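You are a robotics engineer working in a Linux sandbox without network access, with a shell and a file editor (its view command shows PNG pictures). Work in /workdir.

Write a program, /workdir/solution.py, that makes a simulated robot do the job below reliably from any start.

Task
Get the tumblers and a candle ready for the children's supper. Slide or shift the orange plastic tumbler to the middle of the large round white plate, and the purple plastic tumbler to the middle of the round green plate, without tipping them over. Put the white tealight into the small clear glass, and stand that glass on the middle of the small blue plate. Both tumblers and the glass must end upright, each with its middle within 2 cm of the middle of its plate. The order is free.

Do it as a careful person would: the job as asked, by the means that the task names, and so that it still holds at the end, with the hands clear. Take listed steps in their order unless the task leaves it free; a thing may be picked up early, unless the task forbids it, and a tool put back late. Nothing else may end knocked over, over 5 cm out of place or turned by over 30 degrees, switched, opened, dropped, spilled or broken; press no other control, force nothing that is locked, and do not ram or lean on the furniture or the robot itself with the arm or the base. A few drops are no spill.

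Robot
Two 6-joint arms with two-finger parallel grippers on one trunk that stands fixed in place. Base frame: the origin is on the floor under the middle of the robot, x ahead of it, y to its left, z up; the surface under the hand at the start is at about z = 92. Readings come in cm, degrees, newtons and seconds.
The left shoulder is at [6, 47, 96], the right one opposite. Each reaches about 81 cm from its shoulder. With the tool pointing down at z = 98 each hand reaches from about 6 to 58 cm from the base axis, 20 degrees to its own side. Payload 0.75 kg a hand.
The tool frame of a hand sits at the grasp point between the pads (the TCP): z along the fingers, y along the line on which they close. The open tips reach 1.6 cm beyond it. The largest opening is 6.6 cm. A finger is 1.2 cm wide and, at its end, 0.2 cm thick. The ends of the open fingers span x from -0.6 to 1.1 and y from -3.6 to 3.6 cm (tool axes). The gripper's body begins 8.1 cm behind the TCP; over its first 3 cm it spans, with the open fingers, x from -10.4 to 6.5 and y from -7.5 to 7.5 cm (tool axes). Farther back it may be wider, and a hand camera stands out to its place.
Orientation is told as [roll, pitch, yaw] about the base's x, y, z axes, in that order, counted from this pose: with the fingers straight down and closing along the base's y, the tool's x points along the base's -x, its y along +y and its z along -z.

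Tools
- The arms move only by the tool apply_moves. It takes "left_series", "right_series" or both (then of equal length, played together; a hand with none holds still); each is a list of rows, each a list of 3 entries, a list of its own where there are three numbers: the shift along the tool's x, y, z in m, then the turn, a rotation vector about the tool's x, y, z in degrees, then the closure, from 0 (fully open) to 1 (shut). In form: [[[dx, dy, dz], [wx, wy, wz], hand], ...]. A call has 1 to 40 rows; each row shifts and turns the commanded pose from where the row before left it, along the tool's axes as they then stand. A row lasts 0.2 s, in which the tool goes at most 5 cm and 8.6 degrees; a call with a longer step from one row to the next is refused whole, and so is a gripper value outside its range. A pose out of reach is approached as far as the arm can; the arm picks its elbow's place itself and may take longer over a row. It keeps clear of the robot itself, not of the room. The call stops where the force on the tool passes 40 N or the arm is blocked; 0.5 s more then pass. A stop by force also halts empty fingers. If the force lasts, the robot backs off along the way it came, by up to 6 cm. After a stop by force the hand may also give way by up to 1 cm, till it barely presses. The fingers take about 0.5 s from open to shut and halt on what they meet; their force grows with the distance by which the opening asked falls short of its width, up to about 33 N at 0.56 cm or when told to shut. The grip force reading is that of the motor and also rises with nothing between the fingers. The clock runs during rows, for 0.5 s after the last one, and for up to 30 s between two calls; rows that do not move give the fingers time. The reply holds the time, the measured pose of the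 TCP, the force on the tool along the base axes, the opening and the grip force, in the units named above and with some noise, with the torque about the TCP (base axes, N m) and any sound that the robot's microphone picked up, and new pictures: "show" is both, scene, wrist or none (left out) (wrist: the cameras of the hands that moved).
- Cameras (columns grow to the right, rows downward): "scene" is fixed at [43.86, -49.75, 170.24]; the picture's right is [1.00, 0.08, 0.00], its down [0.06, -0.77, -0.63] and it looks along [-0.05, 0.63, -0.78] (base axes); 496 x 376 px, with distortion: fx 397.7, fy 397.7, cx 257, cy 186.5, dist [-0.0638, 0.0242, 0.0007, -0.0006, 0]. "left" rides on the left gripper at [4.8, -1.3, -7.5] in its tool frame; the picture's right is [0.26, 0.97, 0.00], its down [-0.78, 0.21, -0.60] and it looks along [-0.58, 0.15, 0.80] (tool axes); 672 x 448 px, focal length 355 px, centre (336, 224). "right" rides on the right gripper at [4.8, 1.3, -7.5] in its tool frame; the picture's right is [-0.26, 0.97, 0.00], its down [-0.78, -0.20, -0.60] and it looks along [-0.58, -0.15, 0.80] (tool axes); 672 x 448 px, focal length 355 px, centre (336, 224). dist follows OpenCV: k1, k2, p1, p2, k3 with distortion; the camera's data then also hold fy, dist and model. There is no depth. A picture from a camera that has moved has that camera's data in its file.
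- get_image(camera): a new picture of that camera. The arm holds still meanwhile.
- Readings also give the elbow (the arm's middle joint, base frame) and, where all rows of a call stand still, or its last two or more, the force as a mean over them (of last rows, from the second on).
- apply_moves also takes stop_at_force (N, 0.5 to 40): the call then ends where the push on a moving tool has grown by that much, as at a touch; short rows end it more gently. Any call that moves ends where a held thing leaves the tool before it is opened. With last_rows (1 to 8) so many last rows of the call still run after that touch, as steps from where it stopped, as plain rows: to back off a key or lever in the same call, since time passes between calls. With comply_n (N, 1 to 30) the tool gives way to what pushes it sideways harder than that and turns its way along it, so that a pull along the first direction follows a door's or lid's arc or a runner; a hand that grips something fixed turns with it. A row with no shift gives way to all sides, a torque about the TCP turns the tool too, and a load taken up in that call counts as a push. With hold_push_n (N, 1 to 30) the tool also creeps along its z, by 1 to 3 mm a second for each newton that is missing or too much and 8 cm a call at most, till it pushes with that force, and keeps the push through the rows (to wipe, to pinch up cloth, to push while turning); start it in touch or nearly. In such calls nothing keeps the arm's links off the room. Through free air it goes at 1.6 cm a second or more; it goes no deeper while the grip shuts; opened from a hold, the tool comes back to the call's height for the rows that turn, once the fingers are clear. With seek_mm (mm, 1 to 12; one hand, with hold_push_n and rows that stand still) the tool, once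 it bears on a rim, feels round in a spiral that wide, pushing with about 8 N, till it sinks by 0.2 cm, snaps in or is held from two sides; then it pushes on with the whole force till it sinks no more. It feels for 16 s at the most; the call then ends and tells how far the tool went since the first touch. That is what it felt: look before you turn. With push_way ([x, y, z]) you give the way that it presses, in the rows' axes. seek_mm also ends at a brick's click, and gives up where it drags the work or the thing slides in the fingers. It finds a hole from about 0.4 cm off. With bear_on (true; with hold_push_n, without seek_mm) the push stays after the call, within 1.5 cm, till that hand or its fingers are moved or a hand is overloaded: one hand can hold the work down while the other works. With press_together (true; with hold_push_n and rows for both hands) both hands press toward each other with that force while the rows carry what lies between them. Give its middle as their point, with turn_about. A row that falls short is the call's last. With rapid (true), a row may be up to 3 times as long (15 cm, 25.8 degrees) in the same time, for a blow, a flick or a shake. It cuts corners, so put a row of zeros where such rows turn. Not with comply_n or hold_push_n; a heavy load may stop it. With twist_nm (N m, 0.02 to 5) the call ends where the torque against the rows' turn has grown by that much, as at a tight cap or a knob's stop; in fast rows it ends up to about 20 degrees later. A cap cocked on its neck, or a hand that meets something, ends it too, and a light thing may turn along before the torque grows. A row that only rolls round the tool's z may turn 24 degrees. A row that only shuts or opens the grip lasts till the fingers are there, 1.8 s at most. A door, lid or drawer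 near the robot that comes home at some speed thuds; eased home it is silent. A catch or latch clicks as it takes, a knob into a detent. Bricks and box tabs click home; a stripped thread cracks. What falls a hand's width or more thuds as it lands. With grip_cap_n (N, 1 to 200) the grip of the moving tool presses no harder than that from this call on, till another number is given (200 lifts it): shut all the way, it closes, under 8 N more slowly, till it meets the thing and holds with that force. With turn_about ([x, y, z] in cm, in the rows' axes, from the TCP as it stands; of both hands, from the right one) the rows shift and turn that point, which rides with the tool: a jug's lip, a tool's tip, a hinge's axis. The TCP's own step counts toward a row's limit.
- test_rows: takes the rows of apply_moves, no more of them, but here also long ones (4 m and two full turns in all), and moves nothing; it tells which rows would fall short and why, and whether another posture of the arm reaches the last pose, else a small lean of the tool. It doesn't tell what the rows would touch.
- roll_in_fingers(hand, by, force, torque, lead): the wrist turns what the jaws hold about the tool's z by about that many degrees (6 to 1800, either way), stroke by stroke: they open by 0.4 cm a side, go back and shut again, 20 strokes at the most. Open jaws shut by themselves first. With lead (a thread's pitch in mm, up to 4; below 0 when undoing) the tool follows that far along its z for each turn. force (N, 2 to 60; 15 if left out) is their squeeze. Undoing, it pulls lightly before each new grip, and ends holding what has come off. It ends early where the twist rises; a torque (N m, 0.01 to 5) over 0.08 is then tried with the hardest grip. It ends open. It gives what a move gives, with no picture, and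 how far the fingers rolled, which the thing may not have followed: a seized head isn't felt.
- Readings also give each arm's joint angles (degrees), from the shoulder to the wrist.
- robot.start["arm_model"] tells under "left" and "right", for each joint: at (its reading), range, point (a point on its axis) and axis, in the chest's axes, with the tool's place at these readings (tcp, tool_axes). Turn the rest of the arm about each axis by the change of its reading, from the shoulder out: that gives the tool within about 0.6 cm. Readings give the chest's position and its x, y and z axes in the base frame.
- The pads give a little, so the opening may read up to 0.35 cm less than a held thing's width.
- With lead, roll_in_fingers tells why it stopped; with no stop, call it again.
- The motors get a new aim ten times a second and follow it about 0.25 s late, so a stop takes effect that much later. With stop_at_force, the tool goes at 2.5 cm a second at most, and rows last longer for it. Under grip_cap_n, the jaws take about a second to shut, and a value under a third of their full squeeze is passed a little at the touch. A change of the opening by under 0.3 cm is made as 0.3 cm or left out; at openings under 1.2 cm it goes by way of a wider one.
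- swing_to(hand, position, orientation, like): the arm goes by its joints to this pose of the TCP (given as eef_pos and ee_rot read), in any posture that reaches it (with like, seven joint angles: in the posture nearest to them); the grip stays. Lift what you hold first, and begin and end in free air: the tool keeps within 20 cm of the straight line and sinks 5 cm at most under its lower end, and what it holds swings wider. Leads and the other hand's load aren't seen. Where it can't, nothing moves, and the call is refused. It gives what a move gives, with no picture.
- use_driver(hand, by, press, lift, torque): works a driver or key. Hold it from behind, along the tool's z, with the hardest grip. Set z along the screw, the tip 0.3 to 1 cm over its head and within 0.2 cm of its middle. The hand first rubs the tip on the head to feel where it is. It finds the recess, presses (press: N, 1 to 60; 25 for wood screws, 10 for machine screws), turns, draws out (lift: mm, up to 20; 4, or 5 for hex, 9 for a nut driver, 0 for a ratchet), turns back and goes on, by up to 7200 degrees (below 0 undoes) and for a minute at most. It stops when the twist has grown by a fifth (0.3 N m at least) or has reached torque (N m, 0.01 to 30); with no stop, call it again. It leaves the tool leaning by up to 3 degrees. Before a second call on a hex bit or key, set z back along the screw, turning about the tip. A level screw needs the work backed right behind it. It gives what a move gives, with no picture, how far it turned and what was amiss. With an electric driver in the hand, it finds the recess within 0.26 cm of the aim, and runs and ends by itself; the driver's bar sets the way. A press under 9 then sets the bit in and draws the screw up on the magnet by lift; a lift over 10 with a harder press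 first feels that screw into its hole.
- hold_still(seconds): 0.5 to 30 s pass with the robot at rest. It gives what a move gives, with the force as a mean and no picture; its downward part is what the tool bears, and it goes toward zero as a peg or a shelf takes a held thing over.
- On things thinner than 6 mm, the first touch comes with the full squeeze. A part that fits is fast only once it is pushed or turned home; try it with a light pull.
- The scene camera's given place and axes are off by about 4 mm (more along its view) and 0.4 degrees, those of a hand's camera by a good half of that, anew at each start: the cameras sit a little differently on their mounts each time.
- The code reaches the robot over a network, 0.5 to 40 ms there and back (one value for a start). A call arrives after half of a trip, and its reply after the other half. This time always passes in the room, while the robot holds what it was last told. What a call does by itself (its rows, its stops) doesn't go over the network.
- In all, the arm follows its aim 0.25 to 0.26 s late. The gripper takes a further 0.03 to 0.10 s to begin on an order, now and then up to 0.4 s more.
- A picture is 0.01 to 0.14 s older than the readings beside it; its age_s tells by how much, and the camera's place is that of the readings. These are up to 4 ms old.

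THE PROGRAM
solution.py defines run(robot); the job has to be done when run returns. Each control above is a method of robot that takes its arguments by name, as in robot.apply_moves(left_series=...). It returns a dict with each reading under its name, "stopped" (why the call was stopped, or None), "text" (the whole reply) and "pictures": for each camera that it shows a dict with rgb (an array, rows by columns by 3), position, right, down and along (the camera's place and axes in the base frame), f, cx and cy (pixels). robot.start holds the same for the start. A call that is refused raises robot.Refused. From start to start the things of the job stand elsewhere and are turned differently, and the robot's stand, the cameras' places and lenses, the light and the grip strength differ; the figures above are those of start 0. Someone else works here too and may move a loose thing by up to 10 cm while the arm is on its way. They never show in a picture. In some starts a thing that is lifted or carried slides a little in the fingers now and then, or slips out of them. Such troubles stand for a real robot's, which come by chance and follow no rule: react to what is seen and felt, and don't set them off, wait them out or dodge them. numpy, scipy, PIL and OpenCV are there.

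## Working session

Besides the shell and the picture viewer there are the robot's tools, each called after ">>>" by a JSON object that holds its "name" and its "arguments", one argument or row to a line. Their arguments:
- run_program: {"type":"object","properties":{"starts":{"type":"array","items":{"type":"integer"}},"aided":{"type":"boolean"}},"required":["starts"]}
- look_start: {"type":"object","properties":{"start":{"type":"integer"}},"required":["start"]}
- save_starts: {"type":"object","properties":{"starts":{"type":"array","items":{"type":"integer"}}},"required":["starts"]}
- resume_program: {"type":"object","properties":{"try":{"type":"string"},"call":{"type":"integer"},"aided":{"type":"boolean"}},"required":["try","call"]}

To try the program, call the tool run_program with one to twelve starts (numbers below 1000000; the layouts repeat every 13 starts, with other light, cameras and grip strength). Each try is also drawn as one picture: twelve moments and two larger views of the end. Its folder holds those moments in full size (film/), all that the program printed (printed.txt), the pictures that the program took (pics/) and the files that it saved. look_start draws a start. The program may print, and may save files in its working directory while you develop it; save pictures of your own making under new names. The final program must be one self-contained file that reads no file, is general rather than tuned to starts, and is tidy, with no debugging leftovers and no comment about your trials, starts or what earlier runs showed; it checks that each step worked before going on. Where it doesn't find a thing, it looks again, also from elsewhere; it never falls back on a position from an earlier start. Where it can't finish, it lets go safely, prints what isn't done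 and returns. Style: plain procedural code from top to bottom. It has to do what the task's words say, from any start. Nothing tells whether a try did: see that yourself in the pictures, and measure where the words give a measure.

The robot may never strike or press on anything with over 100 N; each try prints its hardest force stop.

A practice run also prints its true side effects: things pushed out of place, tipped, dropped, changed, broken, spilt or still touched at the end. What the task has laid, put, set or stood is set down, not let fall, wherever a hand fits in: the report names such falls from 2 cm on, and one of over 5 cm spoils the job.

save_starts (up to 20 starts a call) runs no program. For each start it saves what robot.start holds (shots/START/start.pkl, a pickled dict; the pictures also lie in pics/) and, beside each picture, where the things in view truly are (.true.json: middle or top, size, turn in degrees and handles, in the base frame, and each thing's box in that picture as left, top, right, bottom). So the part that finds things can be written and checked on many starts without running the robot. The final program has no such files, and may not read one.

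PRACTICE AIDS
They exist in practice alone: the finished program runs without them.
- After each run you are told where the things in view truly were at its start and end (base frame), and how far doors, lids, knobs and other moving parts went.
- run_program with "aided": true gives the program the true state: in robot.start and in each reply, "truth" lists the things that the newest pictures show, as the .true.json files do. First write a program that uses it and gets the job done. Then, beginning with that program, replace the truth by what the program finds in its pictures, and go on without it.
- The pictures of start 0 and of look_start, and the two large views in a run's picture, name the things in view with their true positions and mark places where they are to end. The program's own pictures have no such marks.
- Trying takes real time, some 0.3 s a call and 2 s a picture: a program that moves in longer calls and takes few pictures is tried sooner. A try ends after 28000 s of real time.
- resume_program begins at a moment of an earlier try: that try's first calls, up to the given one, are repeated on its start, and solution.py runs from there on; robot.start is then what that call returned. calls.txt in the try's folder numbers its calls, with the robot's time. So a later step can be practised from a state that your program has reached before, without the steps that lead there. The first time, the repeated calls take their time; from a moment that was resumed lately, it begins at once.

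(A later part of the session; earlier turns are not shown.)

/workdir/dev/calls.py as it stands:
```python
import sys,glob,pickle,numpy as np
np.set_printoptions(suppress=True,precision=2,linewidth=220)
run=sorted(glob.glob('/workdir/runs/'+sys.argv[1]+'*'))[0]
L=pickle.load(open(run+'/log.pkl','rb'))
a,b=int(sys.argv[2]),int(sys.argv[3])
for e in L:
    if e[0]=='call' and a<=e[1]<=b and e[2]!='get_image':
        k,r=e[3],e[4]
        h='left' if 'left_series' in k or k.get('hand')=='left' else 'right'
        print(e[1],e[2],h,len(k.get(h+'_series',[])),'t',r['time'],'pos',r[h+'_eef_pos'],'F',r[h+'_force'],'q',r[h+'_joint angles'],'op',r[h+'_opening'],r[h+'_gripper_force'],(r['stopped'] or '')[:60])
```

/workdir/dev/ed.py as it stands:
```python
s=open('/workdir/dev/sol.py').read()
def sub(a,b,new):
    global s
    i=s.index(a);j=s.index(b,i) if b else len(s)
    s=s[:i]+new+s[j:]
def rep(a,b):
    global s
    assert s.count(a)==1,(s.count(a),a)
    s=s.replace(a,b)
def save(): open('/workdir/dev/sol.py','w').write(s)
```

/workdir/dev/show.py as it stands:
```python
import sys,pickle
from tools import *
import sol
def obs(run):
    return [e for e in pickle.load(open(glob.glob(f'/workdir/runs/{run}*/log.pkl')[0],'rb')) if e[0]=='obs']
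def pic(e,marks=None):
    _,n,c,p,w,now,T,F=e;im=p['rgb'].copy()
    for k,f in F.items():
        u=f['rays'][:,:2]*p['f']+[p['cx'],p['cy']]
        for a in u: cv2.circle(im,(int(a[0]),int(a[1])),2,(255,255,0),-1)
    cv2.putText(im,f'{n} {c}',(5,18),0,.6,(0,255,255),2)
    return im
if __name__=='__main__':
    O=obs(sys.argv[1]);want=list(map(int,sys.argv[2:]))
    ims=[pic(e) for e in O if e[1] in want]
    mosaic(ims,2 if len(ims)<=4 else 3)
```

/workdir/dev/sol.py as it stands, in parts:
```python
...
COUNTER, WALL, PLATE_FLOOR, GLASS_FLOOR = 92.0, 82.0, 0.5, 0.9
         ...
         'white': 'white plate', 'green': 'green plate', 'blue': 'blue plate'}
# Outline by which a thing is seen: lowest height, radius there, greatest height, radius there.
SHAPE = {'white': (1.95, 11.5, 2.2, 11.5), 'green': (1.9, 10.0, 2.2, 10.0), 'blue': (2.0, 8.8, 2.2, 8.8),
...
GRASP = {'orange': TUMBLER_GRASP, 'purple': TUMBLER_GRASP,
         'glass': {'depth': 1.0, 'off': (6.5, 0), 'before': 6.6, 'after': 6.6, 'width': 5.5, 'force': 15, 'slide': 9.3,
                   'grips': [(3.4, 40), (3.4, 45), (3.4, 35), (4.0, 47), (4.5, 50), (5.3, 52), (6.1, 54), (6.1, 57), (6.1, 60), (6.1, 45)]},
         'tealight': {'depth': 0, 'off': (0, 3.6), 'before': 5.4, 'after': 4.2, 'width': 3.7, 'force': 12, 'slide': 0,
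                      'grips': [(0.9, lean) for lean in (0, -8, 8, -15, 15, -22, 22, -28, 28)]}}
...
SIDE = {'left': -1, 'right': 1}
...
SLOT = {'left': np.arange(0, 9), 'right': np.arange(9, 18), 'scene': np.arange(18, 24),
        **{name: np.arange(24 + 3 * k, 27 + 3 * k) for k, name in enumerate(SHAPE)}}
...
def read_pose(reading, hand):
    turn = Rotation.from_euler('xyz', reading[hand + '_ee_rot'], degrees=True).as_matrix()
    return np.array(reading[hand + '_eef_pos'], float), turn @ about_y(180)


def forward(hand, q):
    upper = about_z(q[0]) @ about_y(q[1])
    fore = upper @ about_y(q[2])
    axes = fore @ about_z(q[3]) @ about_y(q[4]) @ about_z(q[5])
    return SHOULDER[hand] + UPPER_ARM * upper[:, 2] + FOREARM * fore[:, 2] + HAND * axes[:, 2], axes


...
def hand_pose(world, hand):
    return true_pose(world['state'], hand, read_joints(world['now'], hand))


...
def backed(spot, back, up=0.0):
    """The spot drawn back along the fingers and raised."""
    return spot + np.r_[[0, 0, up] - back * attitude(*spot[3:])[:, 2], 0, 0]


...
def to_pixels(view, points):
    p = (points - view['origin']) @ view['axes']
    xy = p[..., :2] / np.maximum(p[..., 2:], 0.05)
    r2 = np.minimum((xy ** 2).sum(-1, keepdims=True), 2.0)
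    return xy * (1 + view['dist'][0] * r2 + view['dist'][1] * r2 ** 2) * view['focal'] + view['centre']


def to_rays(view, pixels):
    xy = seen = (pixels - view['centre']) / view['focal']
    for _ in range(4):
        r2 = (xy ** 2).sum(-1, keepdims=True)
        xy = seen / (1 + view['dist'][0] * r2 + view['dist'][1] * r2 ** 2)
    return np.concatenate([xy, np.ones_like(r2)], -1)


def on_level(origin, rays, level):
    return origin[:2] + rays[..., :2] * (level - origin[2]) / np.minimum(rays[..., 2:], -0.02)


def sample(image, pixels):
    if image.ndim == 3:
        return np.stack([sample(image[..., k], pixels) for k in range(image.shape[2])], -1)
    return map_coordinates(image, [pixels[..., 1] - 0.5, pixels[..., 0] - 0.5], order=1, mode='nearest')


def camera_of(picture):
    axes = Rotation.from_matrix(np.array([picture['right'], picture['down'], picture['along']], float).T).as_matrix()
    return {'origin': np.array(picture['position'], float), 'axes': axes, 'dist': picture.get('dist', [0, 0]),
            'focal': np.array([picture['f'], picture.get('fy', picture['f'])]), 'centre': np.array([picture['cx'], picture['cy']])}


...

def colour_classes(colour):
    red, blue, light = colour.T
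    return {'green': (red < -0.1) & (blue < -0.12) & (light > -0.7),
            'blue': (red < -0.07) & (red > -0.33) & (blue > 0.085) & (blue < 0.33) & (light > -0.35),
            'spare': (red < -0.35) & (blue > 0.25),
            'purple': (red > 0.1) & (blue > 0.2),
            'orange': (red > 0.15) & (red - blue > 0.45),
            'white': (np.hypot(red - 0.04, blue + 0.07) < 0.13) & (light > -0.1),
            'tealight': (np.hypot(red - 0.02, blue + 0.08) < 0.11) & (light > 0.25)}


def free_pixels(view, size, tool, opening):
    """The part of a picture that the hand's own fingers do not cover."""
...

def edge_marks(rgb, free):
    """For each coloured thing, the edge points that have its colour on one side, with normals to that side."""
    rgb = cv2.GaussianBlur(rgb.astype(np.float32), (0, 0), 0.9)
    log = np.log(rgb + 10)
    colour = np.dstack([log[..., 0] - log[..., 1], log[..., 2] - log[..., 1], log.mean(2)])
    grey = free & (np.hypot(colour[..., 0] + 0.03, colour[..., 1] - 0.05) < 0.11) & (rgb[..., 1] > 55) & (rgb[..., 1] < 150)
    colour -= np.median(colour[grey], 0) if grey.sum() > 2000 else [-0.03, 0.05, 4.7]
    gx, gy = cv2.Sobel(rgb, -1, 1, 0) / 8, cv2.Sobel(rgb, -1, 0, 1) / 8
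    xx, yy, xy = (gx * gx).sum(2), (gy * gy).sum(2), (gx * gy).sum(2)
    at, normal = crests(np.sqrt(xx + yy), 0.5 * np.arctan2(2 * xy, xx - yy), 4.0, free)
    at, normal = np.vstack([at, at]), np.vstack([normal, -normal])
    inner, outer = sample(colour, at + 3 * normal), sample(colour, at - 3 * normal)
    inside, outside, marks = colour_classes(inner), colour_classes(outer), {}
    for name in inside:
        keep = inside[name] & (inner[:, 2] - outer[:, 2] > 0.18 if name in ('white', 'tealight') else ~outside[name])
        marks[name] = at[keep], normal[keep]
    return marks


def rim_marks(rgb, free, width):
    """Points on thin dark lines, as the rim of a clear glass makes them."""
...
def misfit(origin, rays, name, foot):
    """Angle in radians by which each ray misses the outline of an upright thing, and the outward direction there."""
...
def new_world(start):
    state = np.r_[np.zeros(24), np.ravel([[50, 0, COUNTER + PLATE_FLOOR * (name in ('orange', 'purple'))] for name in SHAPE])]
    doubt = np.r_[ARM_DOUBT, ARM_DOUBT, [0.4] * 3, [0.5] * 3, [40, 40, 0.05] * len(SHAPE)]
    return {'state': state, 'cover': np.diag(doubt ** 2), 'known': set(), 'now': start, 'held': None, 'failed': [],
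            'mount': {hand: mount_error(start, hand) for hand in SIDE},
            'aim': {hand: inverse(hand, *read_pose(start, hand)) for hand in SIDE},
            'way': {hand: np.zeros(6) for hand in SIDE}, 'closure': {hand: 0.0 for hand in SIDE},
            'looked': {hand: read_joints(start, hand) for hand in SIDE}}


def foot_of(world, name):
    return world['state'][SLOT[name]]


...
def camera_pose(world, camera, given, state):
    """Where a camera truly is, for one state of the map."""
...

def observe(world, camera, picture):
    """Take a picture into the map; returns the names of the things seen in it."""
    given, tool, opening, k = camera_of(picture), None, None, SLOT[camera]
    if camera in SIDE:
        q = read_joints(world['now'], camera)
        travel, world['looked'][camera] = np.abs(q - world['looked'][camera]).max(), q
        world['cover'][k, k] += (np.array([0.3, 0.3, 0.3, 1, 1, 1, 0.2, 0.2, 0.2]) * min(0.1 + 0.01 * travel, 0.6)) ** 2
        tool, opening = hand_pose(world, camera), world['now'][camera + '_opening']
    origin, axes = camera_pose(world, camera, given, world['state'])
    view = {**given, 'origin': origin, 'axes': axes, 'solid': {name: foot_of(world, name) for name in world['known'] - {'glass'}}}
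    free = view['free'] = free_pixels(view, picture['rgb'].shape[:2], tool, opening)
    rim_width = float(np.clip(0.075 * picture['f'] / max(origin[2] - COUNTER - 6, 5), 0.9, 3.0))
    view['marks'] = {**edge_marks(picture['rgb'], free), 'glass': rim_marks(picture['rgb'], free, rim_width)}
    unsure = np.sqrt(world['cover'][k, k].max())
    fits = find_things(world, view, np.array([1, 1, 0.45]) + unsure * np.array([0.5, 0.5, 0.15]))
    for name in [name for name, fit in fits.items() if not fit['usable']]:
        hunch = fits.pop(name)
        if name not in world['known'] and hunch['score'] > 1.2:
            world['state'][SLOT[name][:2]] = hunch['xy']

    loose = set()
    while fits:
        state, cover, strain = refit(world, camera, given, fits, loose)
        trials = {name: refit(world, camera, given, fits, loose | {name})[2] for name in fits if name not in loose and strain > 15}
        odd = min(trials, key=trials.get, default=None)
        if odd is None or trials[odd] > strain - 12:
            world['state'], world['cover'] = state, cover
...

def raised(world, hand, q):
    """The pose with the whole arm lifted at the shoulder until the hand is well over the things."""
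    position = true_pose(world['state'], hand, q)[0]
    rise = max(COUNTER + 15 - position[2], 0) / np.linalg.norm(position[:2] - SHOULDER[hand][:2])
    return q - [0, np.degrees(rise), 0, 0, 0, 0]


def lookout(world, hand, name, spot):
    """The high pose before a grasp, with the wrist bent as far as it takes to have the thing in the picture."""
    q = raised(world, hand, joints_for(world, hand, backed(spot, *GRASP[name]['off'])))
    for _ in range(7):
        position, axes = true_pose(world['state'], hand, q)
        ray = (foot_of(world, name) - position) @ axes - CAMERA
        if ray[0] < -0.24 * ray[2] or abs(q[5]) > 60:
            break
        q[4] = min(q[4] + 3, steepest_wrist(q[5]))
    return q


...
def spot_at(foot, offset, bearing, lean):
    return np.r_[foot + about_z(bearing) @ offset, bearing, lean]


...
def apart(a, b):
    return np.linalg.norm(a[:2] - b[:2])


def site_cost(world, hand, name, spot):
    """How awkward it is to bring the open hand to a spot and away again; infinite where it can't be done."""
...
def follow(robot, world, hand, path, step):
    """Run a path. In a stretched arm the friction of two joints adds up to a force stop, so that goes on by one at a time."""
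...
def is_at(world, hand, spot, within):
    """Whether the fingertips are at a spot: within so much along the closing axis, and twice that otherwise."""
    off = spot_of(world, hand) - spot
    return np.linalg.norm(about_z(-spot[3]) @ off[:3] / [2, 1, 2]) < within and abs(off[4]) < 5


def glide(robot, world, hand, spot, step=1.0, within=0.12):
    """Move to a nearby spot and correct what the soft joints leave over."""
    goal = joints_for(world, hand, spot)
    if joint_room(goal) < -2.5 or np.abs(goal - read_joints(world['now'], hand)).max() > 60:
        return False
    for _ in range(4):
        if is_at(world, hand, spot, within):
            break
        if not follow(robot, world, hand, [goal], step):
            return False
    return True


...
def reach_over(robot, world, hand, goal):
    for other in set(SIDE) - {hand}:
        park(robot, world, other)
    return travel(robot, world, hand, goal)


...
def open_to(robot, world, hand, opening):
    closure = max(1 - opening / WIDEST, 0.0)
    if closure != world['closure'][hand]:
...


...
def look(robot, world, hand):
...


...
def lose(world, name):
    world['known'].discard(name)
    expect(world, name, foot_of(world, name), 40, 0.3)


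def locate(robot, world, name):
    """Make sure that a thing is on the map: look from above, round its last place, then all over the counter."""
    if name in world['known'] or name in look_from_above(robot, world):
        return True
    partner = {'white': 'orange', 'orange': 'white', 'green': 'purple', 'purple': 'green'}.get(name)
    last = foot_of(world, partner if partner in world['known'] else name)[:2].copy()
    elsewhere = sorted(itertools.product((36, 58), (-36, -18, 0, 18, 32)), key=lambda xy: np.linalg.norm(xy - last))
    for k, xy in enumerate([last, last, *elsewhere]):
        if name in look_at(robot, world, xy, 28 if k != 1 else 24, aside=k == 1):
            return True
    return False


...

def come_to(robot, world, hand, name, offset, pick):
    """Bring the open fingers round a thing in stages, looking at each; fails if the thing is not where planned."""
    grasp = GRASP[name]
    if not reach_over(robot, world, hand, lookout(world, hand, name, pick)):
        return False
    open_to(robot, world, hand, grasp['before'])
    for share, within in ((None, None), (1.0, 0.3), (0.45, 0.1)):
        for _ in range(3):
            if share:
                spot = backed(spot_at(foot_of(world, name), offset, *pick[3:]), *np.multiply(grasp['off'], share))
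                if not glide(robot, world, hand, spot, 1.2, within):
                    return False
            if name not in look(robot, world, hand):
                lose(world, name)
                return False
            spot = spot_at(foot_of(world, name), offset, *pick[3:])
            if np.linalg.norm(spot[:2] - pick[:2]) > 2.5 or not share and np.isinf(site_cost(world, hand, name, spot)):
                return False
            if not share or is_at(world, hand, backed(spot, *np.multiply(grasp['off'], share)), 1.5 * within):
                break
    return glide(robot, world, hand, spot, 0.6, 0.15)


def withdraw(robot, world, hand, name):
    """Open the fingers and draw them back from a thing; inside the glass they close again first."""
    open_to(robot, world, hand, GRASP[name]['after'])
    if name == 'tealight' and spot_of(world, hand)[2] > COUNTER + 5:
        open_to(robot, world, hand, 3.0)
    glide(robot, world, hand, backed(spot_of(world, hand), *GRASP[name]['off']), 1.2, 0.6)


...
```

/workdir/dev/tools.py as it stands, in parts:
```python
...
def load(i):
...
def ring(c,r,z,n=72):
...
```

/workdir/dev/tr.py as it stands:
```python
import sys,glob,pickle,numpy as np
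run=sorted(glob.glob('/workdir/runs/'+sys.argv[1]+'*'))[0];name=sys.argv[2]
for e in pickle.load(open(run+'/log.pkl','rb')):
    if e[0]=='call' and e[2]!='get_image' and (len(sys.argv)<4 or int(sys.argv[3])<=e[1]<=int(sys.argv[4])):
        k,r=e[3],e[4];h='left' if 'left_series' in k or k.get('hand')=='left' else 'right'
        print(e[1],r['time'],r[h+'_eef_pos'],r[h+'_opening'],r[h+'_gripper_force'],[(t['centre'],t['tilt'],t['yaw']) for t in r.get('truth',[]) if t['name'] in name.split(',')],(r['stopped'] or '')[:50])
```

View /workdir/dev/m.png

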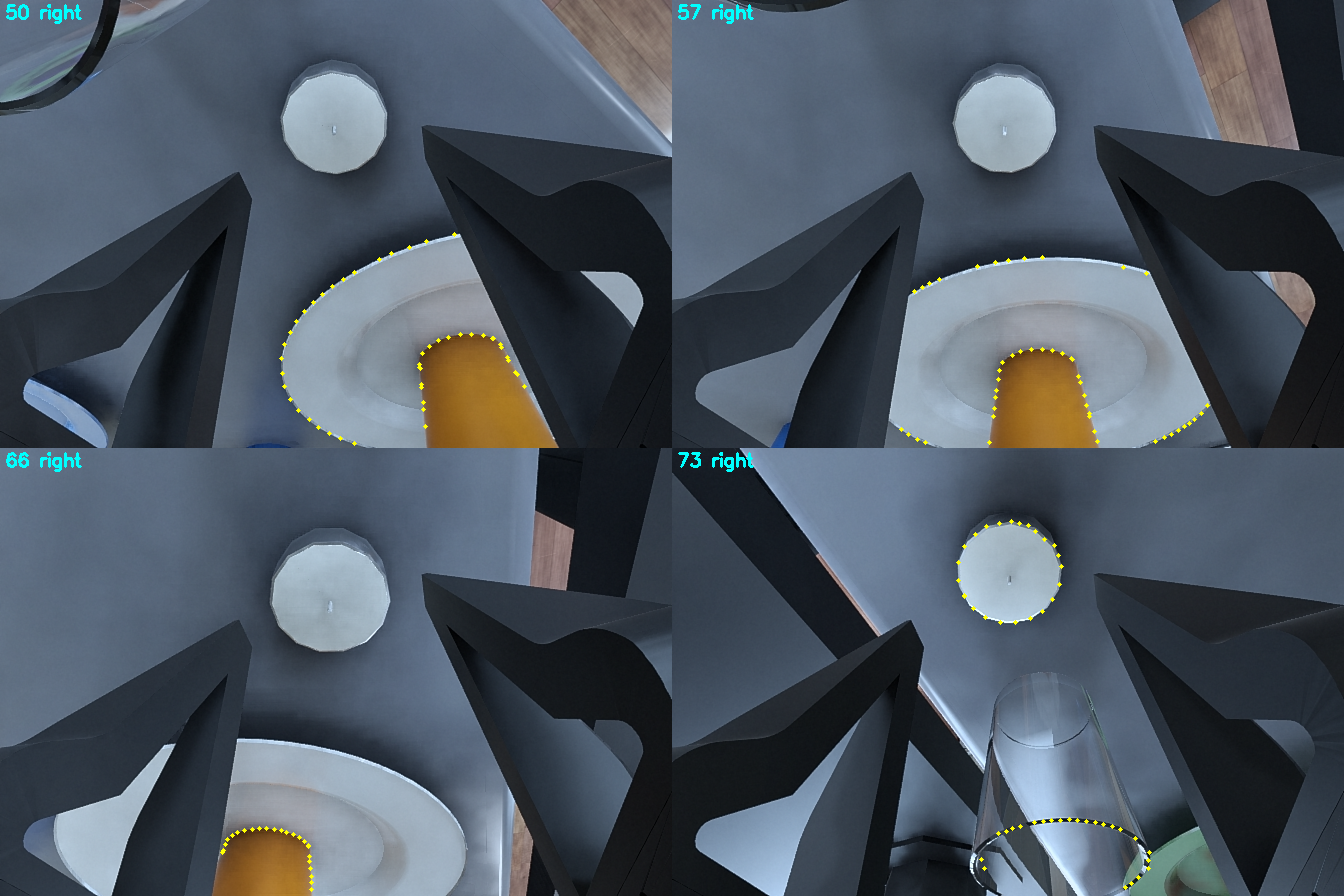

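```bash
cd /workdir/dev; cat > col.py <<'E'
import sys
from show import *
from sol import *
np.set_printoptions(suppress=True,precision=2,linewidth=220)
def stats(e):
    _,n,c,p,w,now,T,F=e;w=dict(w);w['now']=now
    given=camera_of(p);o,a=camera_pose(w,c,given,w['state']);view={**given,'origin':o,'axes':a}
    free=free_pixels(view,p['rgb'].shape[:2],hand_pose(w,c) if c!='scene' else None,now.get(c+'_opening'))
    rgb=cv2.GaussianBlur(p['rgb'].astype(np.float32),(0,0),.9);log=np.log(rgb+10)
    colour=np.dstack([log[...,0]-log[...,1],log[...,2]-log[...,1],log.mean(2)])
    grey=free&(np.hypot(colour[...,0]+.03,colour[...,1]-.05)<.11)&(rgb[...,1]>55)&(rgb[...,1]<150)
    # counter pixels by geometry
    px=np.stack(np.meshgrid(np.arange(4,rgb.shape[1],8),np.arange(4,rgb.shape[0],8)),-1).reshape(-1,2)+.5
    rays=to_rays(view,px)@a.T;xy=on_level(o,rays,92);ok=(sample(free.astype('f'),px)>.5)&(xy[:,0]>28)&(xy[:,0]<78)&(abs(xy[:,1]+10)<35)&(rays[:,2]<-.1)
    for k in w['known']:
        ok&=misfit(o,rays,k,foot_of(w,k))[0]>.01
    out={'ref':np.median(colour[grey],0) if grey.sum()>2000 else None,'n':grey.sum(),'cnt':np.median(sample(colour,px[ok]),0) if ok.sum()>30 else None}
    for k,(r,z) in {'tealight':(1.3,1.5),'white':(10.5,2.),'green':(9.2,2.),'blue':(8,2.)}.items():
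        if k not in w['known']: continue
        P=ring(foot_of(w,k),r,foot_of(w,k)[2]+z,24);u=to_pixels(view,P);v=(sample(free.astype('f'),u)>.5)&((P-o)@a[:,2]>1)
        if v.sum()>8: out[k]=np.median(sample(colour,u[v]),0)
    return out
if __name__=='__main__':
  for e in obs(sys.argv[1]):
    if len(sys.argv)<3 or int(sys.argv[2])<=e[1]<=int(sys.argv[3]): print(e[1],e[2][0],'te' if 'tealight' in e[7] else '--',*[f'{k}{v}' for k,v in stats(e).items()])
E
python col.py 014_start12 44 125
```

```text
45 r -- ref[-0.03  0.07  4.61] n5168 cnt[-0.14  0.15  4.76] green[-0.37 -0.14  4.86]
48 r te ref[-0.1   0.09  4.76] n19645 cnt[-0.14  0.16  4.75] tealight[-0.1   0.06  5.36] white[-0.09  0.08  5.27]
50 r -- ref[-0.07  0.06  5.01] n10360 cnt[-0.15  0.16  4.67] tealight[-0.1   0.06  5.23] white[-0.1   0.08  5.17]
53 s te ref[-0.07  0.09  4.66] n107867 cnt[-0.07  0.09  4.68] tealight[-0.04  0.01  5.35] white[-0.04  0.03  5.35] green[-0.29 -0.18  4.96] blue[-0.23  0.23  4.98]
55 r te ref[-0.09  0.07  4.78] n20812 cnt[-0.14  0.16  4.77] tealight[-0.1   0.06  5.34] white[-0.1   0.08  5.28]
57 r -- ref[-0.07  0.06  5.03] n8519 cnt[-0.14  0.16  4.72] tealight[-0.1   0.06  5.25] white[-0.1   0.08  5.21]
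60 s te ref[-0.07  0.09  4.66] n107517 cnt[-0.07  0.09  4.67] tealight[-0.04  0.01  5.36] white[-0.04  0.03  5.35] green[-0.29 -0.18  4.96] blue[-0.23  0.23  4.97]
62 r te ref[-0.08  0.07  4.78] n12822 cnt[-0.14  0.16  4.77] tealight[-0.1   0.06  5.33] white[-0.09  0.08  5.27]
64 r te ref[-0.08  0.08  4.98] n7766 cnt[-0.15  0.16  4.72] tealight[-0.1   0.06  5.26] white[-0.1   0.08  5.22]
66 r -- ref[-0.06  0.07  5.  ] n6356 cnt[-0.15  0.16  4.73] tealight[-0.1   0.06  5.24] white[-0.09  0.08  5.23]
69 s te ref[-0.07  0.09  4.66] n107306 cnt[-0.07  0.09  4.68] tealight[-0.03  0.01  5.35] white[-0.04  0.03  5.34] green[-0.29 -0.18  4.95] blue[-0.23  0.23  4.97]
71 r te ref[-0.07  0.07  4.92] n7111 cnt[-0.15  0.16  4.68] tealight[-0.1   0.06  5.33] green[-0.36 -0.12  4.87]
73 r te ref[-0.09  0.08  4.62] n5740 cnt[-0.15  0.16  4.66] tealight[-0.1   0.06  5.29]
78 r te ref[-0.08  0.09  4.69] n6057 cnt[-0.15  0.16  4.68] tealight[-0.1   0.07  5.29]
80 r te ref[-0.08  0.09  4.7 ] n6506 cnt[-0.15  0.16  4.7 ] tealight[-0.11  0.07  5.29]
88 r -- ref[-0.08  0.06  4.94] n13641 cnt[-0.15  0.16  4.73] tealight[-0.11  0.07  5.15]
95 r te ref[-0.08  0.07  4.87] n13396 cnt[-0.15  0.16  4.64] tealight[-0.1   0.07  5.26]
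98 r te ref[-0.05  0.09  4.77] n6628 cnt[-0.14  0.16  4.75] tealight[-0.1   0.06  5.3 ]
100 r -- ref[0.02 0.08 4.95] n6581 cnt[-0.15  0.17  4.76] tealight[-0.1   0.06  5.3 ]
103 r te ref[-0.04  0.09  4.76] n7805 cnt[-0.15  0.17  4.68] tealight[-0.1   0.06  5.26]
115 r -- ref[-0.1   0.05  4.94] n11868 cnt[-0.14  0.15  4.77] tealight[-0.1   0.04  5.  ] blue[-0.31  0.32  4.82]
123 r te refNone n1116 cnt[-0.14  0.15  4.62] tealight[-0.09  0.05  5.22] blue[-0.31  0.32  4.87]
125 s te ref[-0.07  0.09  4.66] n107919 cnt[-0.07  0.09  4.69] tealight[-0.04  0.02  5.24] white[-0.04  0.03  5.35] green[-0.29 -0.18  4.95] blue[-0.22  0.23  4.95]
```

```bash
cd /workdir/dev; cat > col2.py <<'E'
from col import *
import os
for run in sorted(glob.glob('/workdir/runs/00[78]*')+glob.glob('/workdir/runs/014*')):
    run=os.path.basename(run);R={}
    for e in obs(run):
        s=stats(e)
        if s['cnt'] is not None:
            d=R.setdefault(e[2],{});d.setdefault('cnt',[]).append(s['cnt'])
            for k in('tealight','white','green','blue'):
                if k in s and (k!='tealight' or foot_of(e[4],k)[2]<94): d.setdefault(k,[]).append(s[k]-s['cnt'])
    for c,d in R.items():
        if len(d['cnt'])>3: print(run[2:],c[0],*[f"{k[:2]}{np.median(v,0)}L{np.percentile(np.array(v)[:,2],[0,100])}".replace('0.','.') for k,v in d.items() if k in('cnt','tealight','white')])
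E
python col2.py
```

```text
7_start0 s cn[-.02  .07  4.57]L[4.57 4.59] te[ .03 -.08  .77]L[.76 .78] wh[ .04 -.06  .72]L[.66 .73]
7_start0 l cn[-.03  .07  4.69]L[4.57 4.88] wh[ .03 -.07  .65]L[.51 .67] te[ .03 -.09  .64]L[.63 .65]
7_start0 r cn[-.04  .07  4.84]L[4.73 4.94] te[ .04 -.09  .66]L[.66 .66]
7_start2 s cn[-.05  .08  4.48]L[4.45 4.52] te[ .02 -.06  .71]L[-.45  .83] wh[ .03 -.06  .77]L[.73 .8 ]
7_start2 l cn[-.09  .1   4.69]L[4.55 4.78] te[ .03 -.09  .61]L[.57 .67] wh[ .04 -.07  .56]L[.51 .58]
7_start2 r cn[-.04  .07  4.67]L[4.56 4.89] te[ .04 -.1   .48]L[.46 .72] wh[ .04 -.07  .67]L[.62 .68]
7_start3 s cn[-.01  .05  4.68]L[4.6  4.69] te[ .02 -.07  .69]L[.49 .77] wh[ .03 -.07  .67]L[.61 .7 ]
7_start3 l cn[-.02  .07  4.57]L[4.24 4.67] wh[ .04 -.08  .55]L[.5  .64] te[ .03 -.08  .71]L[.71 .71]
7_start3 r cn[-.04  .1   4.61]L[4.38 4.83] te[ .04 -.1   .58]L[.52 .71] wh[ .04 -.08  .6 ]L[.59 .63]
8_start0 s cn[-.02  .07  4.58]L[4.57 4.59] te[ .03 -.08  .76]L[.59 .77] wh[ .03 -.06  .71]L[.67 .73]
8_start0 l cn[-.03  .07  4.7 ]L[4.52 4.88] wh[ .04 -.07  .62]L[.51 .64] te[ .03 -.09  .63]L[.43 .67]
8_start0 r cn[-.04  .07  4.83]L[4.67 4.99] te[ .04 -.09  .64]L[.64 .64]
8_start1 s cn[-.03  .08  4.51]L[4.49 4.52] te[ .03 -.08  .72]L[.52 .74] wh[ .03 -.07  .7 ]L[.66 .74]
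8_start1 l cn[-.04  .1   4.68]L[4.56 4.75] wh[ .03 -.07  .55]L[.5  .69] te[ .04 -.1   .54]L[.54 .55]
8_start1 r cn[-.04  .1   4.71]L[4.41 4.93] te[ .04 -.1   .61]L[.53 .7 ] wh[ .04 -.08  .57]L[.55 .67]
8_start4 s cn[-.05  .1   4.69]L[4.66 4.7 ] te[ .03 -.09  .7 ]L[.59 .75] wh[ .04 -.07  .66]L[.63 .67]
8_start4 l cn[-.04  .09  4.66]L[4.46 4.77] te[ .04 -.1   .58]L[.45 .64] wh[ .04 -.08  .51]L[.48 .54]
8_start4 r cn[-.06  .1   4.81]L[4.57 4.95] te[ .01 -.   -.09]L[-.09 -.09]
8_start5 s cn[-.03  .07  4.61]L[4.58 4.62] te[ .03 -.08  .76]L[.05 .78] wh[ .04 -.07  .67]L[.62 .69]
8_start5 l cn[-.05  .09  4.66]L[4.21 4.98] wh[ .03 -.07  .59]L[.54 .82] te[ .01 -.01  .34]L[-.1  .6]
8_start5 r cn[-.05  .1   4.56]L[4.43 4.63]
8_start6 s cn[-.08  .09  4.69]L[4.69 4.71] te[ .03 -.07  .71]L[.57 .72] wh[ .03 -.06  .65]L[.62 .67]
8_start6 l cn[-.06  .08  4.68]L[4.42 4.73] te[ .03 -.09  .57]L[-1.2   .66] wh[ .04 -.08  .53]L[.49 .55]
8_start6 r cn[-.08  .1   4.71]L[4.4  4.83] te[ .04 -.09  .65]L[.65 .65]
8_start7 s cn[-.05  .08  4.53]L[4.5  4.53] te[ .02 -.07  .77]L[.62 .79] wh[ .02 -.06  .7 ]L[.67 .72]
8_start7 r cn[-.04  .08  4.63]L[4.3  4.77] te[ .04 -.1   .61]L[.49 .69] wh[ .04 -.08  .54]L[.49 .58]
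4_start10 s cn[-.08  .1   4.47]L[4.42 4.48] te[ .03 -.07  .83]L[.54 .87] wh[ .04 -.06  .73]L[.62 .75]
4_start10 l cn[-.08  .11  4.67]L[4.5  4.73] wh[ .04 -.08  .53]L[.47 .58] te[ .04 -.1   .64]L[.59 .69]
4_start10 r cn[-.07  .11  4.58]L[4.35 4.82] te[ .04 -.1   .57]L[.45 .7 ] wh[ .04 -.08  .59]L[.59 .59]
4_start11 s cn[-.02  .04  4.4 ]L[4.38 4.41] te[ .02 -.05  .8 ]L[.59 .81] wh[ .02 -.05  .68]L[-.11  .7 ]
4_start11 r cn[-.07  .09  4.7 ]L[3.6  4.87] te[ .04 -.1   .58]L[.47 .65] wh[ .03 -.07  .55]L[.48 .62]
4_start12 s cn[-.07  .09  4.68]L[4.62 4.69] te[ .03 -.07  .67]L[-.42  .69] wh[ .03 -.06  .67]L[.66 .68]
4_start12 r cn[-.14  .16  4.72]L[4.51 4.78] te[ .04 -.1   .58]L[.51 .66] wh[ .04 -.08  .51]L[.49 .78]
4_start2 s cn[-.05  .08  4.48]L[4.45 4.52] te[ .02 -.07  .68]L[-.6   .82] wh[ .03 -.06  .77]L[.68 .81]
4_start2 l cn[-.09  .1   4.7 ]L[4.59 4.9 ] te[ .03 -.09  .61]L[.59 .67] wh[ .04 -.07  .51]L[.5  .56]
4_start2 r cn[-.04  .07  4.61]L[4.09 4.92] te[ .04 -.1   .53]L[.46 .71] wh[ .04 -.07  .63]L[.63 .63]
4_start8 s cn[-.07  .06  4.65]L[4.64 4.65] te[ .02 -.06  .73]L[.56 .76] wh[ .03 -.05  .66]L[.59 .66]
4_start8 r cn[-.01  .05  4.74]L[4.59 4.87] te[ .03 -.09  .6 ]L[.49 .81] wh[ .03 -.07  .61]L[.54 .71]
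4_start9 s cn[-.01  .07  4.47]L[4.4  4.54] te[ .01 -.06  .65]L[.16 .76] wh[ .02 -.06  .73]L[.71 .76]
4_start9 r cn[-.04  .07  4.68]L[4.23 4.83] te[ .04 -.1   .57]L[.51 .65] wh[ .03 -.08  .54]L[.5  .61]
```

```bash
cd /workdir/dev; cat > ed3.py <<'E'
from ed import *
sub("def edge_marks","    gx, gy = cv2.Sobel(rgb",'''def log_colour(rgb):
    """Redness, blueness and lightness, on a scale where a camera's cast and brightness are mere shifts."""
    log = np.log(rgb + 10)
    return np.dstack([log[..., 0] - log[..., 1], log[..., 2] - log[..., 1], log.mean(2)])


def edge_marks(rgb, colour, free):
    """For each coloured thing, the edge points that have its colour on one side, with normals to that side."""
''')
rep("def colour_classes(colour):\n",'def colour_classes(colour):\n    """Which things a colour fits, counted from that of the counter."""\n')
rep("& (light > 0.25)}","& (light > 0.2)}")
rep("'held': None, 'failed': [],\n","'held': None, 'failed': [],\n            'hunch': {}, 'counter': {camera: [] for camera in ('scene', *SIDE)},\n")
rep("def observe(",'''def counter_colour(world, camera, view, colour):
    """The colour of the bare counter in a camera, over all its pictures so far."""
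    pixels = 6 * np.argwhere(view['free'][::6, ::6])[:, ::-1] + 0.5
    rays = to_rays(view, pixels) @ view['axes'].T
    bare = (np.abs(on_level(view['origin'], rays, COUNTER) - [53, -13]) < [25, 32]).all(1)
    for name, foot in view['solid'].items():
        bare &= misfit(view['origin'], rays, name, foot)[0] > 0.02
    if bare.sum() > 200:
        world['counter'][camera].append(np.median(sample(colour, pixels[bare]), 0))
    return np.median(world['counter'][camera] or [[-0.05, 0.08, 4.65]], 0)


def observe(''')
rep('''    view['marks'] = {**edge_marks(picture['rgb'], free), 'glass': rim_marks(picture['rgb'], free, rim_width)}
''','''    smooth = cv2.GaussianBlur(picture['rgb'].astype(np.float32), (0, 0), 0.9)
    colour = log_colour(smooth)
    colour -= counter_colour(world, camera, view, colour)
    view['marks'] = {**edge_marks(smooth, colour, free), 'glass': rim_marks(picture['rgb'], free, rim_width)}
''')
rep("            world['state'][SLOT[name][:2]] = hunch['xy']","            world['hunch'][name] = hunch['xy']")
rep("    world['known'].discard(name)\n","    world['known'].discard(name)\n    world['hunch'][name] = foot_of(world, name)[:2]\n")
sub("    partner = {","    elsewhere =",'''    last = world['hunch'].get(name, foot_of(world, NEIGHBOUR[name])[:2])
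''')
rep("# Outline by which","""NEIGHBOUR = {'orange': 'white', 'white': 'orange', 'purple': 'green', 'green': 'purple',
             'tealight': 'glass', 'glass': 'tealight', 'blue': 'blue'}
# Outline by which""")
# approach: one more look above the rims, and a look before any correction
rep('''def raised(world, hand, q):
    """The pose with the whole arm lifted at the shoulder until the hand is well over the things."""''','''def raised(world, hand, q, height=15):
    """The pose with the whole arm lifted at the shoulder until the hand is so high over the counter."""''')
rep("max(COUNTER + 15 - position[2], 0)","max(COUNTER + height - position[2], 0)")
rep('''def lookout(world, hand, name, spot):
    """The high pose''','''def lookout(world, hand, name, spot, height):
    """A high pose''')
rep("backed(spot, *GRASP[name]['off'])))\n    for _ in range(7)","backed(spot, *GRASP[name]['off'])), height)\n    for _ in range(7)")
rep("def glide(robot, world, hand, spot, step=1.0, within=0.12):","def glide(robot, world, hand, spot, step, within, tries=4):")
rep("    for _ in range(4):\n        if is_at(","    for _ in range(tries):\n        if is_at(")
sub("def come_to","def withdraw",'''def sight(robot, world, hand, name, offset, pick):
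    """Look at a thing; returns its grasp spot, or None if it is gone or no longer near the planned one."""
    if name not in look(robot, world, hand):
        lose(world, name)
        return None
    spot = spot_at(foot_of(world, name), offset, *pick[3:])
    return spot if apart(spot, pick) < 2.5 else None


def come_to(robot, world, hand, name, offset, pick):
    """Bring the open fingers round a thing in short stages, looking after each; returns whether they got there."""
    if not reach_over(robot, world, hand, lookout(world, hand, name, pick, 15)):
        return False
    open_to(robot, world, hand, GRASP[name]['before'])
    spot = sight(robot, world, hand, name, offset, pick)
    if spot is None or np.isinf(site_cost(world, hand, name, spot)):
        return False
    if not follow(robot, world, hand, [lookout(world, hand, name, spot, 11.5)], 1.2):
        return False
    spot = sight(robot, world, hand, name, offset, pick)
    for share, within in ((1.0, 0.3), (0.45, 0.1)):
        off = np.multiply(GRASP[name]['off'], share)
        for tries in (1, 4, 4):
            if spot is None or not glide(robot, world, hand, backed(spot, *off), 1.2, within, tries):
                return False
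            spot = sight(robot, world, hand, name, offset, pick)
            if spot is not None and is_at(world, hand, backed(spot, *off), 1.5 * within):
                break
    return spot is not None and glide(robot, world, hand, spot, 0.6, 0.15)


''')
save()
E
python ed3.py; cat > cmp.py <<'E'
import sys,copy,os
from show import *
from sol import *
from multiprocessing import Pool
def job(run):
    run=os.path.basename(run);C={c:[] for c in('scene','left','right')};out=[];orig=sol.find_things;got={}
    def ft(*a): got['f']=orig(*a);got['u']={k:v for k,v in got['f'].items() if v['usable']};return got['f']
    sol.find_things=ft;n0=n1=0
    for e in obs(run):
        _,n,c,p,w,now,T,F=e;w=copy.deepcopy(w);w['now']=now;w['counter']=C;w['hunch']={}
        if n==0 and c=='scene': w=new_world({**now,'pictures':{x[2]:x[3] for x in obs(run)[:3]}});w['counter']=C
        observe(w,c,p);U=got['u'];n0+=len(F);n1+=len(U)
        for k in set(F)|set(U):
            a,b=F.get(k,{'share':0})['share'],U.get(k,{'share':0})['share']
            if k!='glass' and abs(a-b)>.15: out.append(f'{n}{c[0]}:{k[:2]} {a:.2f}>{b:.2f}')
    sol.find_things=orig
    return f'{run} {n0} {n1} '+'; '.join(out)
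if __name__=='__main__':
    with Pool(2) as P:
        for o in P.imap(job,sorted(sum([glob.glob('/workdir/runs/'+a+'*') for a in sys.argv[1:]],[]))): print(o,flush=True)
E
OMP_NUM_THREADS=1 python cmp.py 008 014
```

```text
008_start0 92 91 0r:te 0.36>0.00
008_start1 122 123 30l:te 0.00>0.31; 102r:te 0.97>0.69
008_start4 80 79 49l:bl 0.28>0.00
008_start5 99 98 44l:pu 0.28>0.00
008_start6 82 82 66l:te 0.56>0.83
008_start7 92 92 
014_start10 104 103 8l:gr 0.28>0.00
014_start11 109 110 74r:te 0.00>0.50
014_start12 111 123 4r:te 0.72>1.00; 6r:te 0.00>0.83; 6r:wh 0.00>0.50; 10r:wh 0.00>0.44; 25r:or 0.39>0.58; 25r:wh 0.00>0.50; 29r:pu 0.42>0.58; 45r:pu 0.39>0.56; 50r:te 0.00>1.00; 57r:te 0.00>1.00; 64r:te 0.78>1.00; 66r:te 0.00>1.00; 66r:wh 0.00>0.31; 88r:te 0.00>0.75; 100r:te 0.00>0.86; 115r:te 0.00>0.67; 123r:te 0.56>0.78; 123r:bl 0.00>0.56
014_start2 89 89 
014_start8 104 103 0r:or 0.31>0.00; 9l:sp 0.00>0.28; 50r:or 0.28>0.00
014_start9 88 88 
```

```bash
cd /workdir/runs; for s in 9 10 11 2; do echo == $s; grep -E 'look_at|review|lose|locate' 014_start$s/dbg.txt | cut -c1-150; done; awk '/PLAN glass/{f=1} f' 014_start2/dbg.txt | cut -c1-240; cd ../dev; for s in 8 9 10 11 12; do python tr.py 014_start$s tealight | grep '(\[' | tail -1 | cut -c1-120; done
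```

```text
== 9
[89] look_at [] {'tealight', 'white', 'glass', 'blue', 'spare'} t 154.6
[90] review [] [] t 159.2
== 10
[6] look_at [] {'orange', 'white'} t 14.7
[100] look_at [] {'tealight', 'glass', 'blue', 'spare'} t 174.0
[101] review [] [] t 178.7
== 11
[6] look_at [] {'green', 'purple'} t 11.3
[8] look_at [] {'green', 'tealight', 'purple'} t 14.9
[10] look_at [] {'glass', 'green', 'tealight', 'purple'} t 17.9
[14] look_at [] {'glass', 'tealight', 'white', 'orange'} t 28.0
[108] look_at [] {'glass', 'spare', 'blue', 'tealight', 'white'} t 190.9
[109] review [] [] t 195.5
== 2
[111] look_at [] {'tealight', 'glass', 'blue', 'white'} t 191.6
[112] review [] [] t 196.9
[75] PLAN glass [69.57 -5.83 92.47] ('right', array([0.71, 0.  , 2.69]), array([46.64,  4.53, 94.75, 60.  , 45.  ]), array([ 50.,  44.,  62.,  15.,  28., 158.]))
[76] travel ['left'] True t 133.3
[77] travel ['right'] True t 138.2
[78]   obs right wh(0.53,0.95)[0.5,-0.3,-0.2] or(0.47,1.00)[0.5,-0.2,0.5] gl(0.97,0.97)[0.5,-0.5,0.1] te(0.81,0.81)[0.4,-0.5,1.0] [-0.1, 0.5, -0.4, -0.2, 2.2, 2.2, 0.8, -0.4, 0.2]
[79]   glide True [44.3  0.6 99.4 60.  45. ] off [ 0.24  0.2   0.18 -0.12  0.85] lead [-0.  -0.3 -0.8  0.3  0.4 -0.2] op 6.56 0.0
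[80]   obs right gl(0.58,1.00)[0.5,-0.5,0.1] te(0.72,0.72)[0.4,-0.5,1.0] [-0.1, 0.5, -0.4, -0.1, 2.2, 2.2, 0.8, -0.4, 0.2]
[84]   glide True [45.5  2.8 96.8 60.  45. ] off [-0.03  0.08 -0.28 -0.09 -0.38] lead [-0.  -1.9 -0.3  0.  -0.  -0.2] op 6.56 0.1
[85]   obs right gl(0.61,1.00)[0.5,-0.5,0.1] te(0.67,0.67)[0.4,-0.5,1.0] [-0.1, 0.4, -0.4, -0.1, 2.4, 2.3, 0.9, -0.4, 0.2]
[87]   glide True [45.5  2.8 96.8 60.  45. ] off [ 0.12 -0.01  0.   -0.16  0.22] lead [-0.1 -2.2 -0.   0.  -0.   0.1] op 6.56 0.0
[88]   obs right gl(0.58,1.00)[0.5,-0.5,0.1] te(0.67,0.67)[0.4,-0.5,1.0] [-0.2, 0.4, -0.3, -0.2, 2.6, 2.3, 0.9, -0.4, 0.2]
[90]   glide True [46.6  4.6 94.8 60.  45. ] off [-0.1   0.01 -0.12 -0.02 -0.21] lead [ 0.2 -0.6 -0.1 -0.5  0.7  0.5] op 6.56 0.0
[90] come_to ['right', 'glass'] True t 153.6
[91]   take {'hand': 'right', 'name': 'glass', 'lean': np.float64(44.011314840374766), 'offset': array([0.4 , 0.08, 2.31]), 'opening': 5.27, 'filled': np.True_}
[93]   glide True [46.4  4.3 97.8 60.1 44. ] off [ 0.13  0.17 -0.01  0.28  0.43] lead [-0.  -3.4  0.   0.1 -0.4 -0. ] op 5.27 13.4
[98]   go_along True [46.36  4.33 97.78 60.06 44.01] [68.53 -6.28 97.78 40.   44.01] 14
[99]   obs right bl(0.58,1.00)[0.7,-0.5,-0.0] [-0.3, 0.2, -0.5, 0.0, 2.5, 2.4, 0.8, -0.4, 0.2]
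[99]   load {'hand': 'right', 'name': 'glass', 'lean': np.float64(44.011314840374766), 'offset': array([0.4 , 0.08, 2.31]), 'opening': 5.27, 'filled': np.True_}
[99] carry [] [69.22 -5.84 94.77 40.   44.01] t 167.4
[100]   glide True [69.2 -5.8 95.5 40.  44. ] off [-0.13  0.05 -0.07 -0.2   3.36] lead [ 0.2 -1.3 -0.2 -0.  -0.6 -0. ] op 5.27 13.6
[103]   glide True [69.2 -5.8 94.6 40.  44. ] off [-0.13 -0.01  0.56  0.23  4.13] lead [-0.2  0.7 -0.9 -0.6  1.3  0.4] op 5.24 12.7
[103] lower [] None t 173.8
[104] text ['right hand out of reach, approached as far as the arm can: row 1 (row 1: the arm is stretched; short by 0.0 cm and 3.0 degrees)']
[106]   glide True [65.4 -9.1 99.5 40.3 48.2] off [-0.39 -0.39 -0.63 -1.09  0.19] lead [ 0.5  0.2 -8.6 -2.6  7.8  2.9] op 6.6 0.1
[107]   obs right bl(0.50,0.95)[0.7,-0.5,-0.1] gl(0.39,1.00)[0.7,-0.4,0.5] te(0.97,0.97)[0.5,-0.7,1.5] [-0.2, 0.4, -0.7, -0.2, 2.5, 2.3, 0.9, -0.3, 0.2]
[107] let_go [] None t 179.1
[107] finish ['glass'] None t 179.1
[108] travel ['right'] True t 185.0
[109] text ['taken']
[109]   obs scene wh(0.69,0.69)[0.5,-0.4,-0.2] gr(0.89,0.97)[0.6,-0.7,-0.1] bl(0.97,0.97)[0.7,-0.5,-0.1] or(1.00,1.00)[0.5,-0.3,0.5] pu(1.00,1.00)[0.5,-0.6,0.6] sp(0.81,0.81)[0.6,-0.4,0.0] te(0.72,0.72)[0.6,-0.7,1.4] 
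[110] travel ['right'] True t 190.9
[111]   obs right wh(0.31,1.00)[0.5,-0.4,-0.2] bl(0.53,1.00)[0.7,-0.5,-0.1] gl(0.28,1.00)[0.7,-0.4,0.6] te(0.86,0.86)[0.6,-0.7,1.5] [-0.1, 0.3, -0.6, -1.0, 2.7, 2.7, 1.0, -0.3, 0.2]
[111] look_at [] {'tealight', 'glass', 'blue', 'white'} t 191.6
[112] travel ['right'] True t 196.9
[112] review [] [] t 196.9
99 196.2 [27.6, -48.48, 116.85] 6.61 0.0 [([55.6, -21.8, 94.1], 0, -135.0)] 
90 159.2 [28.47, -48.46, 118.49] 6.6 0.2 [([57.4, -18.6, 94.1], 0, 126.0)] 
101 178.7 [28.02, -48.29, 118.29] 6.61 0.0 [([67.0, -6.3, 94.1], 0, -38.0)] 
109 195.5 [28.07, -48.36, 117.83] 6.57 0.0 [([61.2, -16.0, 94.1], 0, 12.0)] 
124 221.1 [27.64, -48.38, 118.88] 6.59 0.1 [([66.5, -17.4, 94.1], 0, 28.0)] 
```

```bash
cd /workdir/dev; python calls.py 014_start2 92 108 | cut -c1-170; python tr.py 014_start2 'juice glass' 96 108 | cut -c1-120; python - <<'E'
import pickle
s=pickle.load(open('/workdir/shots/2/start.pkl','rb'))
for j in s['arm_model']['right']['joints'] if 'joints' in s['arm_model']['right'] else s['arm_model']['right']: print(j)
E
```

```text
92 apply_moves right 4 t 157.3 pos [45.01, 4.0, 97.98] F [-0.1, -1.3, -11.5] q [50.6, 31.7, 0.0, 70.4, 11.5, 33.6, 161.7] op 5.27 12.7 
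93 apply_moves right 3 t 158.4 pos [44.93, 4.09, 99.25] F [11.4, 14.3, -5.0] q [50.6, 30.5, 0.0, 70.9, 12.4, 32.6, 160.6] op 5.27 13.4 
94 apply_moves right 7 t 160.4 pos [49.92, 1.26, 100.39] F [-17.0, -16.5, -5.4] q [45.7, 32.1, 0.0, 66.2, 11.3, 35.1, 161.5] op 5.27 12.4 
95 apply_moves right 6 t 162.1 pos [55.28, -0.84, 99.38] F [-18.1, -16.0, -5.5] q [41.3, 38.5, 0.0, 56.5, 10.1, 39.5, 163.4] op 5.27 12.8 
96 apply_moves right 6 t 163.8 pos [60.26, -3.3, 99.32] F [-26.6, -18.8, -8.1] q [37.1, 44.5, 0.0, 45.9, 9.0, 43.7, 164.8] op 5.27 12.7 
97 apply_moves right 6 t 165.5 pos [65.21, -5.76, 99.34] F [-30.3, -19.9, -8.8] q [33.3, 54.0, 0.0, 28.3, 7.5, 50.5, 167.3] op 5.27 13.1 
98 apply_moves right 3 t 166.7 pos [67.07, -6.45, 99.18] F [-16.9, -10.6, -2.6] q [31.9, 56.0, 0.0, 26.4, 8.4, 47.3, 166.8] op 5.27 12.6 
99 apply_moves right 1 t 167.4 pos [67.11, -6.44, 99.22] F [-14.2, -8.1, -0.8] q [31.9, 56.0, 0.0, 26.4, 8.4, 47.2, 166.8] op 5.27 13.3 
100 apply_moves right 5 t 169.6 pos [67.46, -5.99, 96.53] F [-23.6, -16.1, -4.9] q [32.2, 60.7, 0.0, 21.6, 7.6, 48.7, 167.6] op 5.27 13.6 
101 apply_moves right 4 t 171.0 pos [67.67, -5.71, 96.38] F [22.5, 13.0, 2.1] q [32.3, 58.6, 0.0, 27.3, 8.4, 42.9, 166.8] op 5.24 12.2 
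102 apply_moves right 4 t 172.4 pos [67.56, -5.87, 96.29] F [13.2, 8.0, 8.5] q [32.2, 59.2, 0.0, 25.5, 8.4, 45.1, 166.3] op 5.27 12.7 
103 apply_moves right 4 t 173.8 pos [67.44, -5.99, 96.23] F [10.9, 8.2, 12.7] q [32.1, 58.7, 0.0, 26.5, 8.3, 45.1, 166.2] op 5.24 12.7 
104 apply_moves right 2 t 175.1 pos [67.42, -6.02, 96.26] F [-22.2, -14.6, -5.2] q [32.1, 58.4, 0.0, 27.0, 8.3, 44.8, 166.1] op 6.6 0.1 
105 apply_moves right 7 t 177.0 pos [63.9, -9.42, 98.04] F [26.3, 15.5, 1.7] q [30.9, 40.3, 0.0, 58.1, 13.9, 31.5, 159.6] op 6.6 0.1 
106 apply_moves right 4 t 178.3 pos [63.65, -9.79, 99.92] F [-2.4, -2.7, -9.7] q [31.2, 38.8, 0.0, 56.9, 9.9, 34.4, 163.9] op 6.6 0.1 
107 apply_moves right 1 t 179.1 pos [63.61, -9.76, 99.99] F [-2.8, -1.8, -9.0] q [31.3, 38.8, 0.0, 56.8, 9.8, 34.5, 163.9] op 6.6 0.2 
108 apply_moves right 25 t 185.0 pos [26.76, -50.36, 116.49] F [8.5, 0.6, 7.9] q [-12.0, -39.1, 0.0, 105.8, 3.0, 90.5, 160.0] op 6.6 0.1 
96 163.8 [60.26, -3.3, 99.32] 5.27 12.7 [([61.1, -2.8, 99.4], 0, 94.0)] 
97 165.5 [65.21, -5.76, 99.34] 5.27 13.1 [([66.0, -5.4, 99.4], 1, 89.0)] 
98 166.7 [67.07, -6.45, 99.18] 5.27 12.6 [([67.8, -6.1, 99.3], 4, 88.0)] 
99 167.4 [67.11, -6.44, 99.22] 5.27 13.3 [([67.8, -6.1, 99.3], 4, 88.0)] 
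100 169.6 [67.46, -5.99, 96.53] 5.27 13.6 [([68.0, -5.8, 96.6], 2, 88.0)] 
101 171.0 [67.67, -5.71, 96.38] 5.24 12.2 [([68.4, -5.3, 96.5], 0, 88.0)] 
102 172.4 [67.56, -5.87, 96.29] 5.27 12.7 [([68.2, -5.5, 96.5], 0, 89.0)] 
103 173.8 [67.44, -5.99, 96.23] 5.24 12.7 [([68.1, -5.6, 96.5], 0, 89.0)] 
104 175.1 [67.42, -6.02, 96.26] 6.6 0.1 [([68.2, -5.6, 96.5], 0, 89.0)] 
105 177.0 [63.9, -9.42, 98.04] 6.6 0.1 [([68.2, -5.6, 96.5], 0, 89.0)] 
106 178.3 [63.65, -9.79, 99.92] 6.6 0.1 [([68.2, -5.6, 96.5], 0, 89.0)] 
107 179.1 [63.61, -9.76, 99.99] 6.6 0.2 [([68.2, -5.6, 96.5], 0, 89.0)] 
108 185.0 [26.76, -50.36, 116.49] 6.6 0.1 [([68.2, -5.6, 96.5], 0, 89.0)] 
at
range
point
axis
slides
tcp
tool_axes
```

```bash
cd /workdir; cat > solution.py <<'E'
import sys
sys.path.insert(0,'/workdir/dev')
from sol import *
def run(robot):
    now=robot.start;h='right'
    now=robot.swing_to(hand=h,position=now[h+'_eef_pos'],orientation=now[h+'_ee_rot'],like=now[h+'_joint angles'])
    p0,a0=read_pose(robot.start,h)
    for q2 in (20,17,15,14,13,12,11,10,8,5):
        p,a=forward(h,np.array([32,50-q2/2,q2,8,46,0.]))
        r=robot.test_rows(right_series=[[(a0.T@(p-p0)/100).tolist(),Rotation.from_matrix(a0.T@a).as_rotvec(degrees=True).tolist(),0]])
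        print(q2,r['text'][:200])
E
cat runs/014_start2/calls.txt | head -3; grep -h "out of reach" runs/0*/dbg.txt | cut -c1-200
```

```text
1 2.9 s swing_to
2 3.6 s swing_to
3 8.4 s apply_moves
[104] text ['right hand out of reach, approached as far as the arm can: row 1 (row 1: the arm is stretched; short by 0.0 cm and 3.0 degrees)']
```

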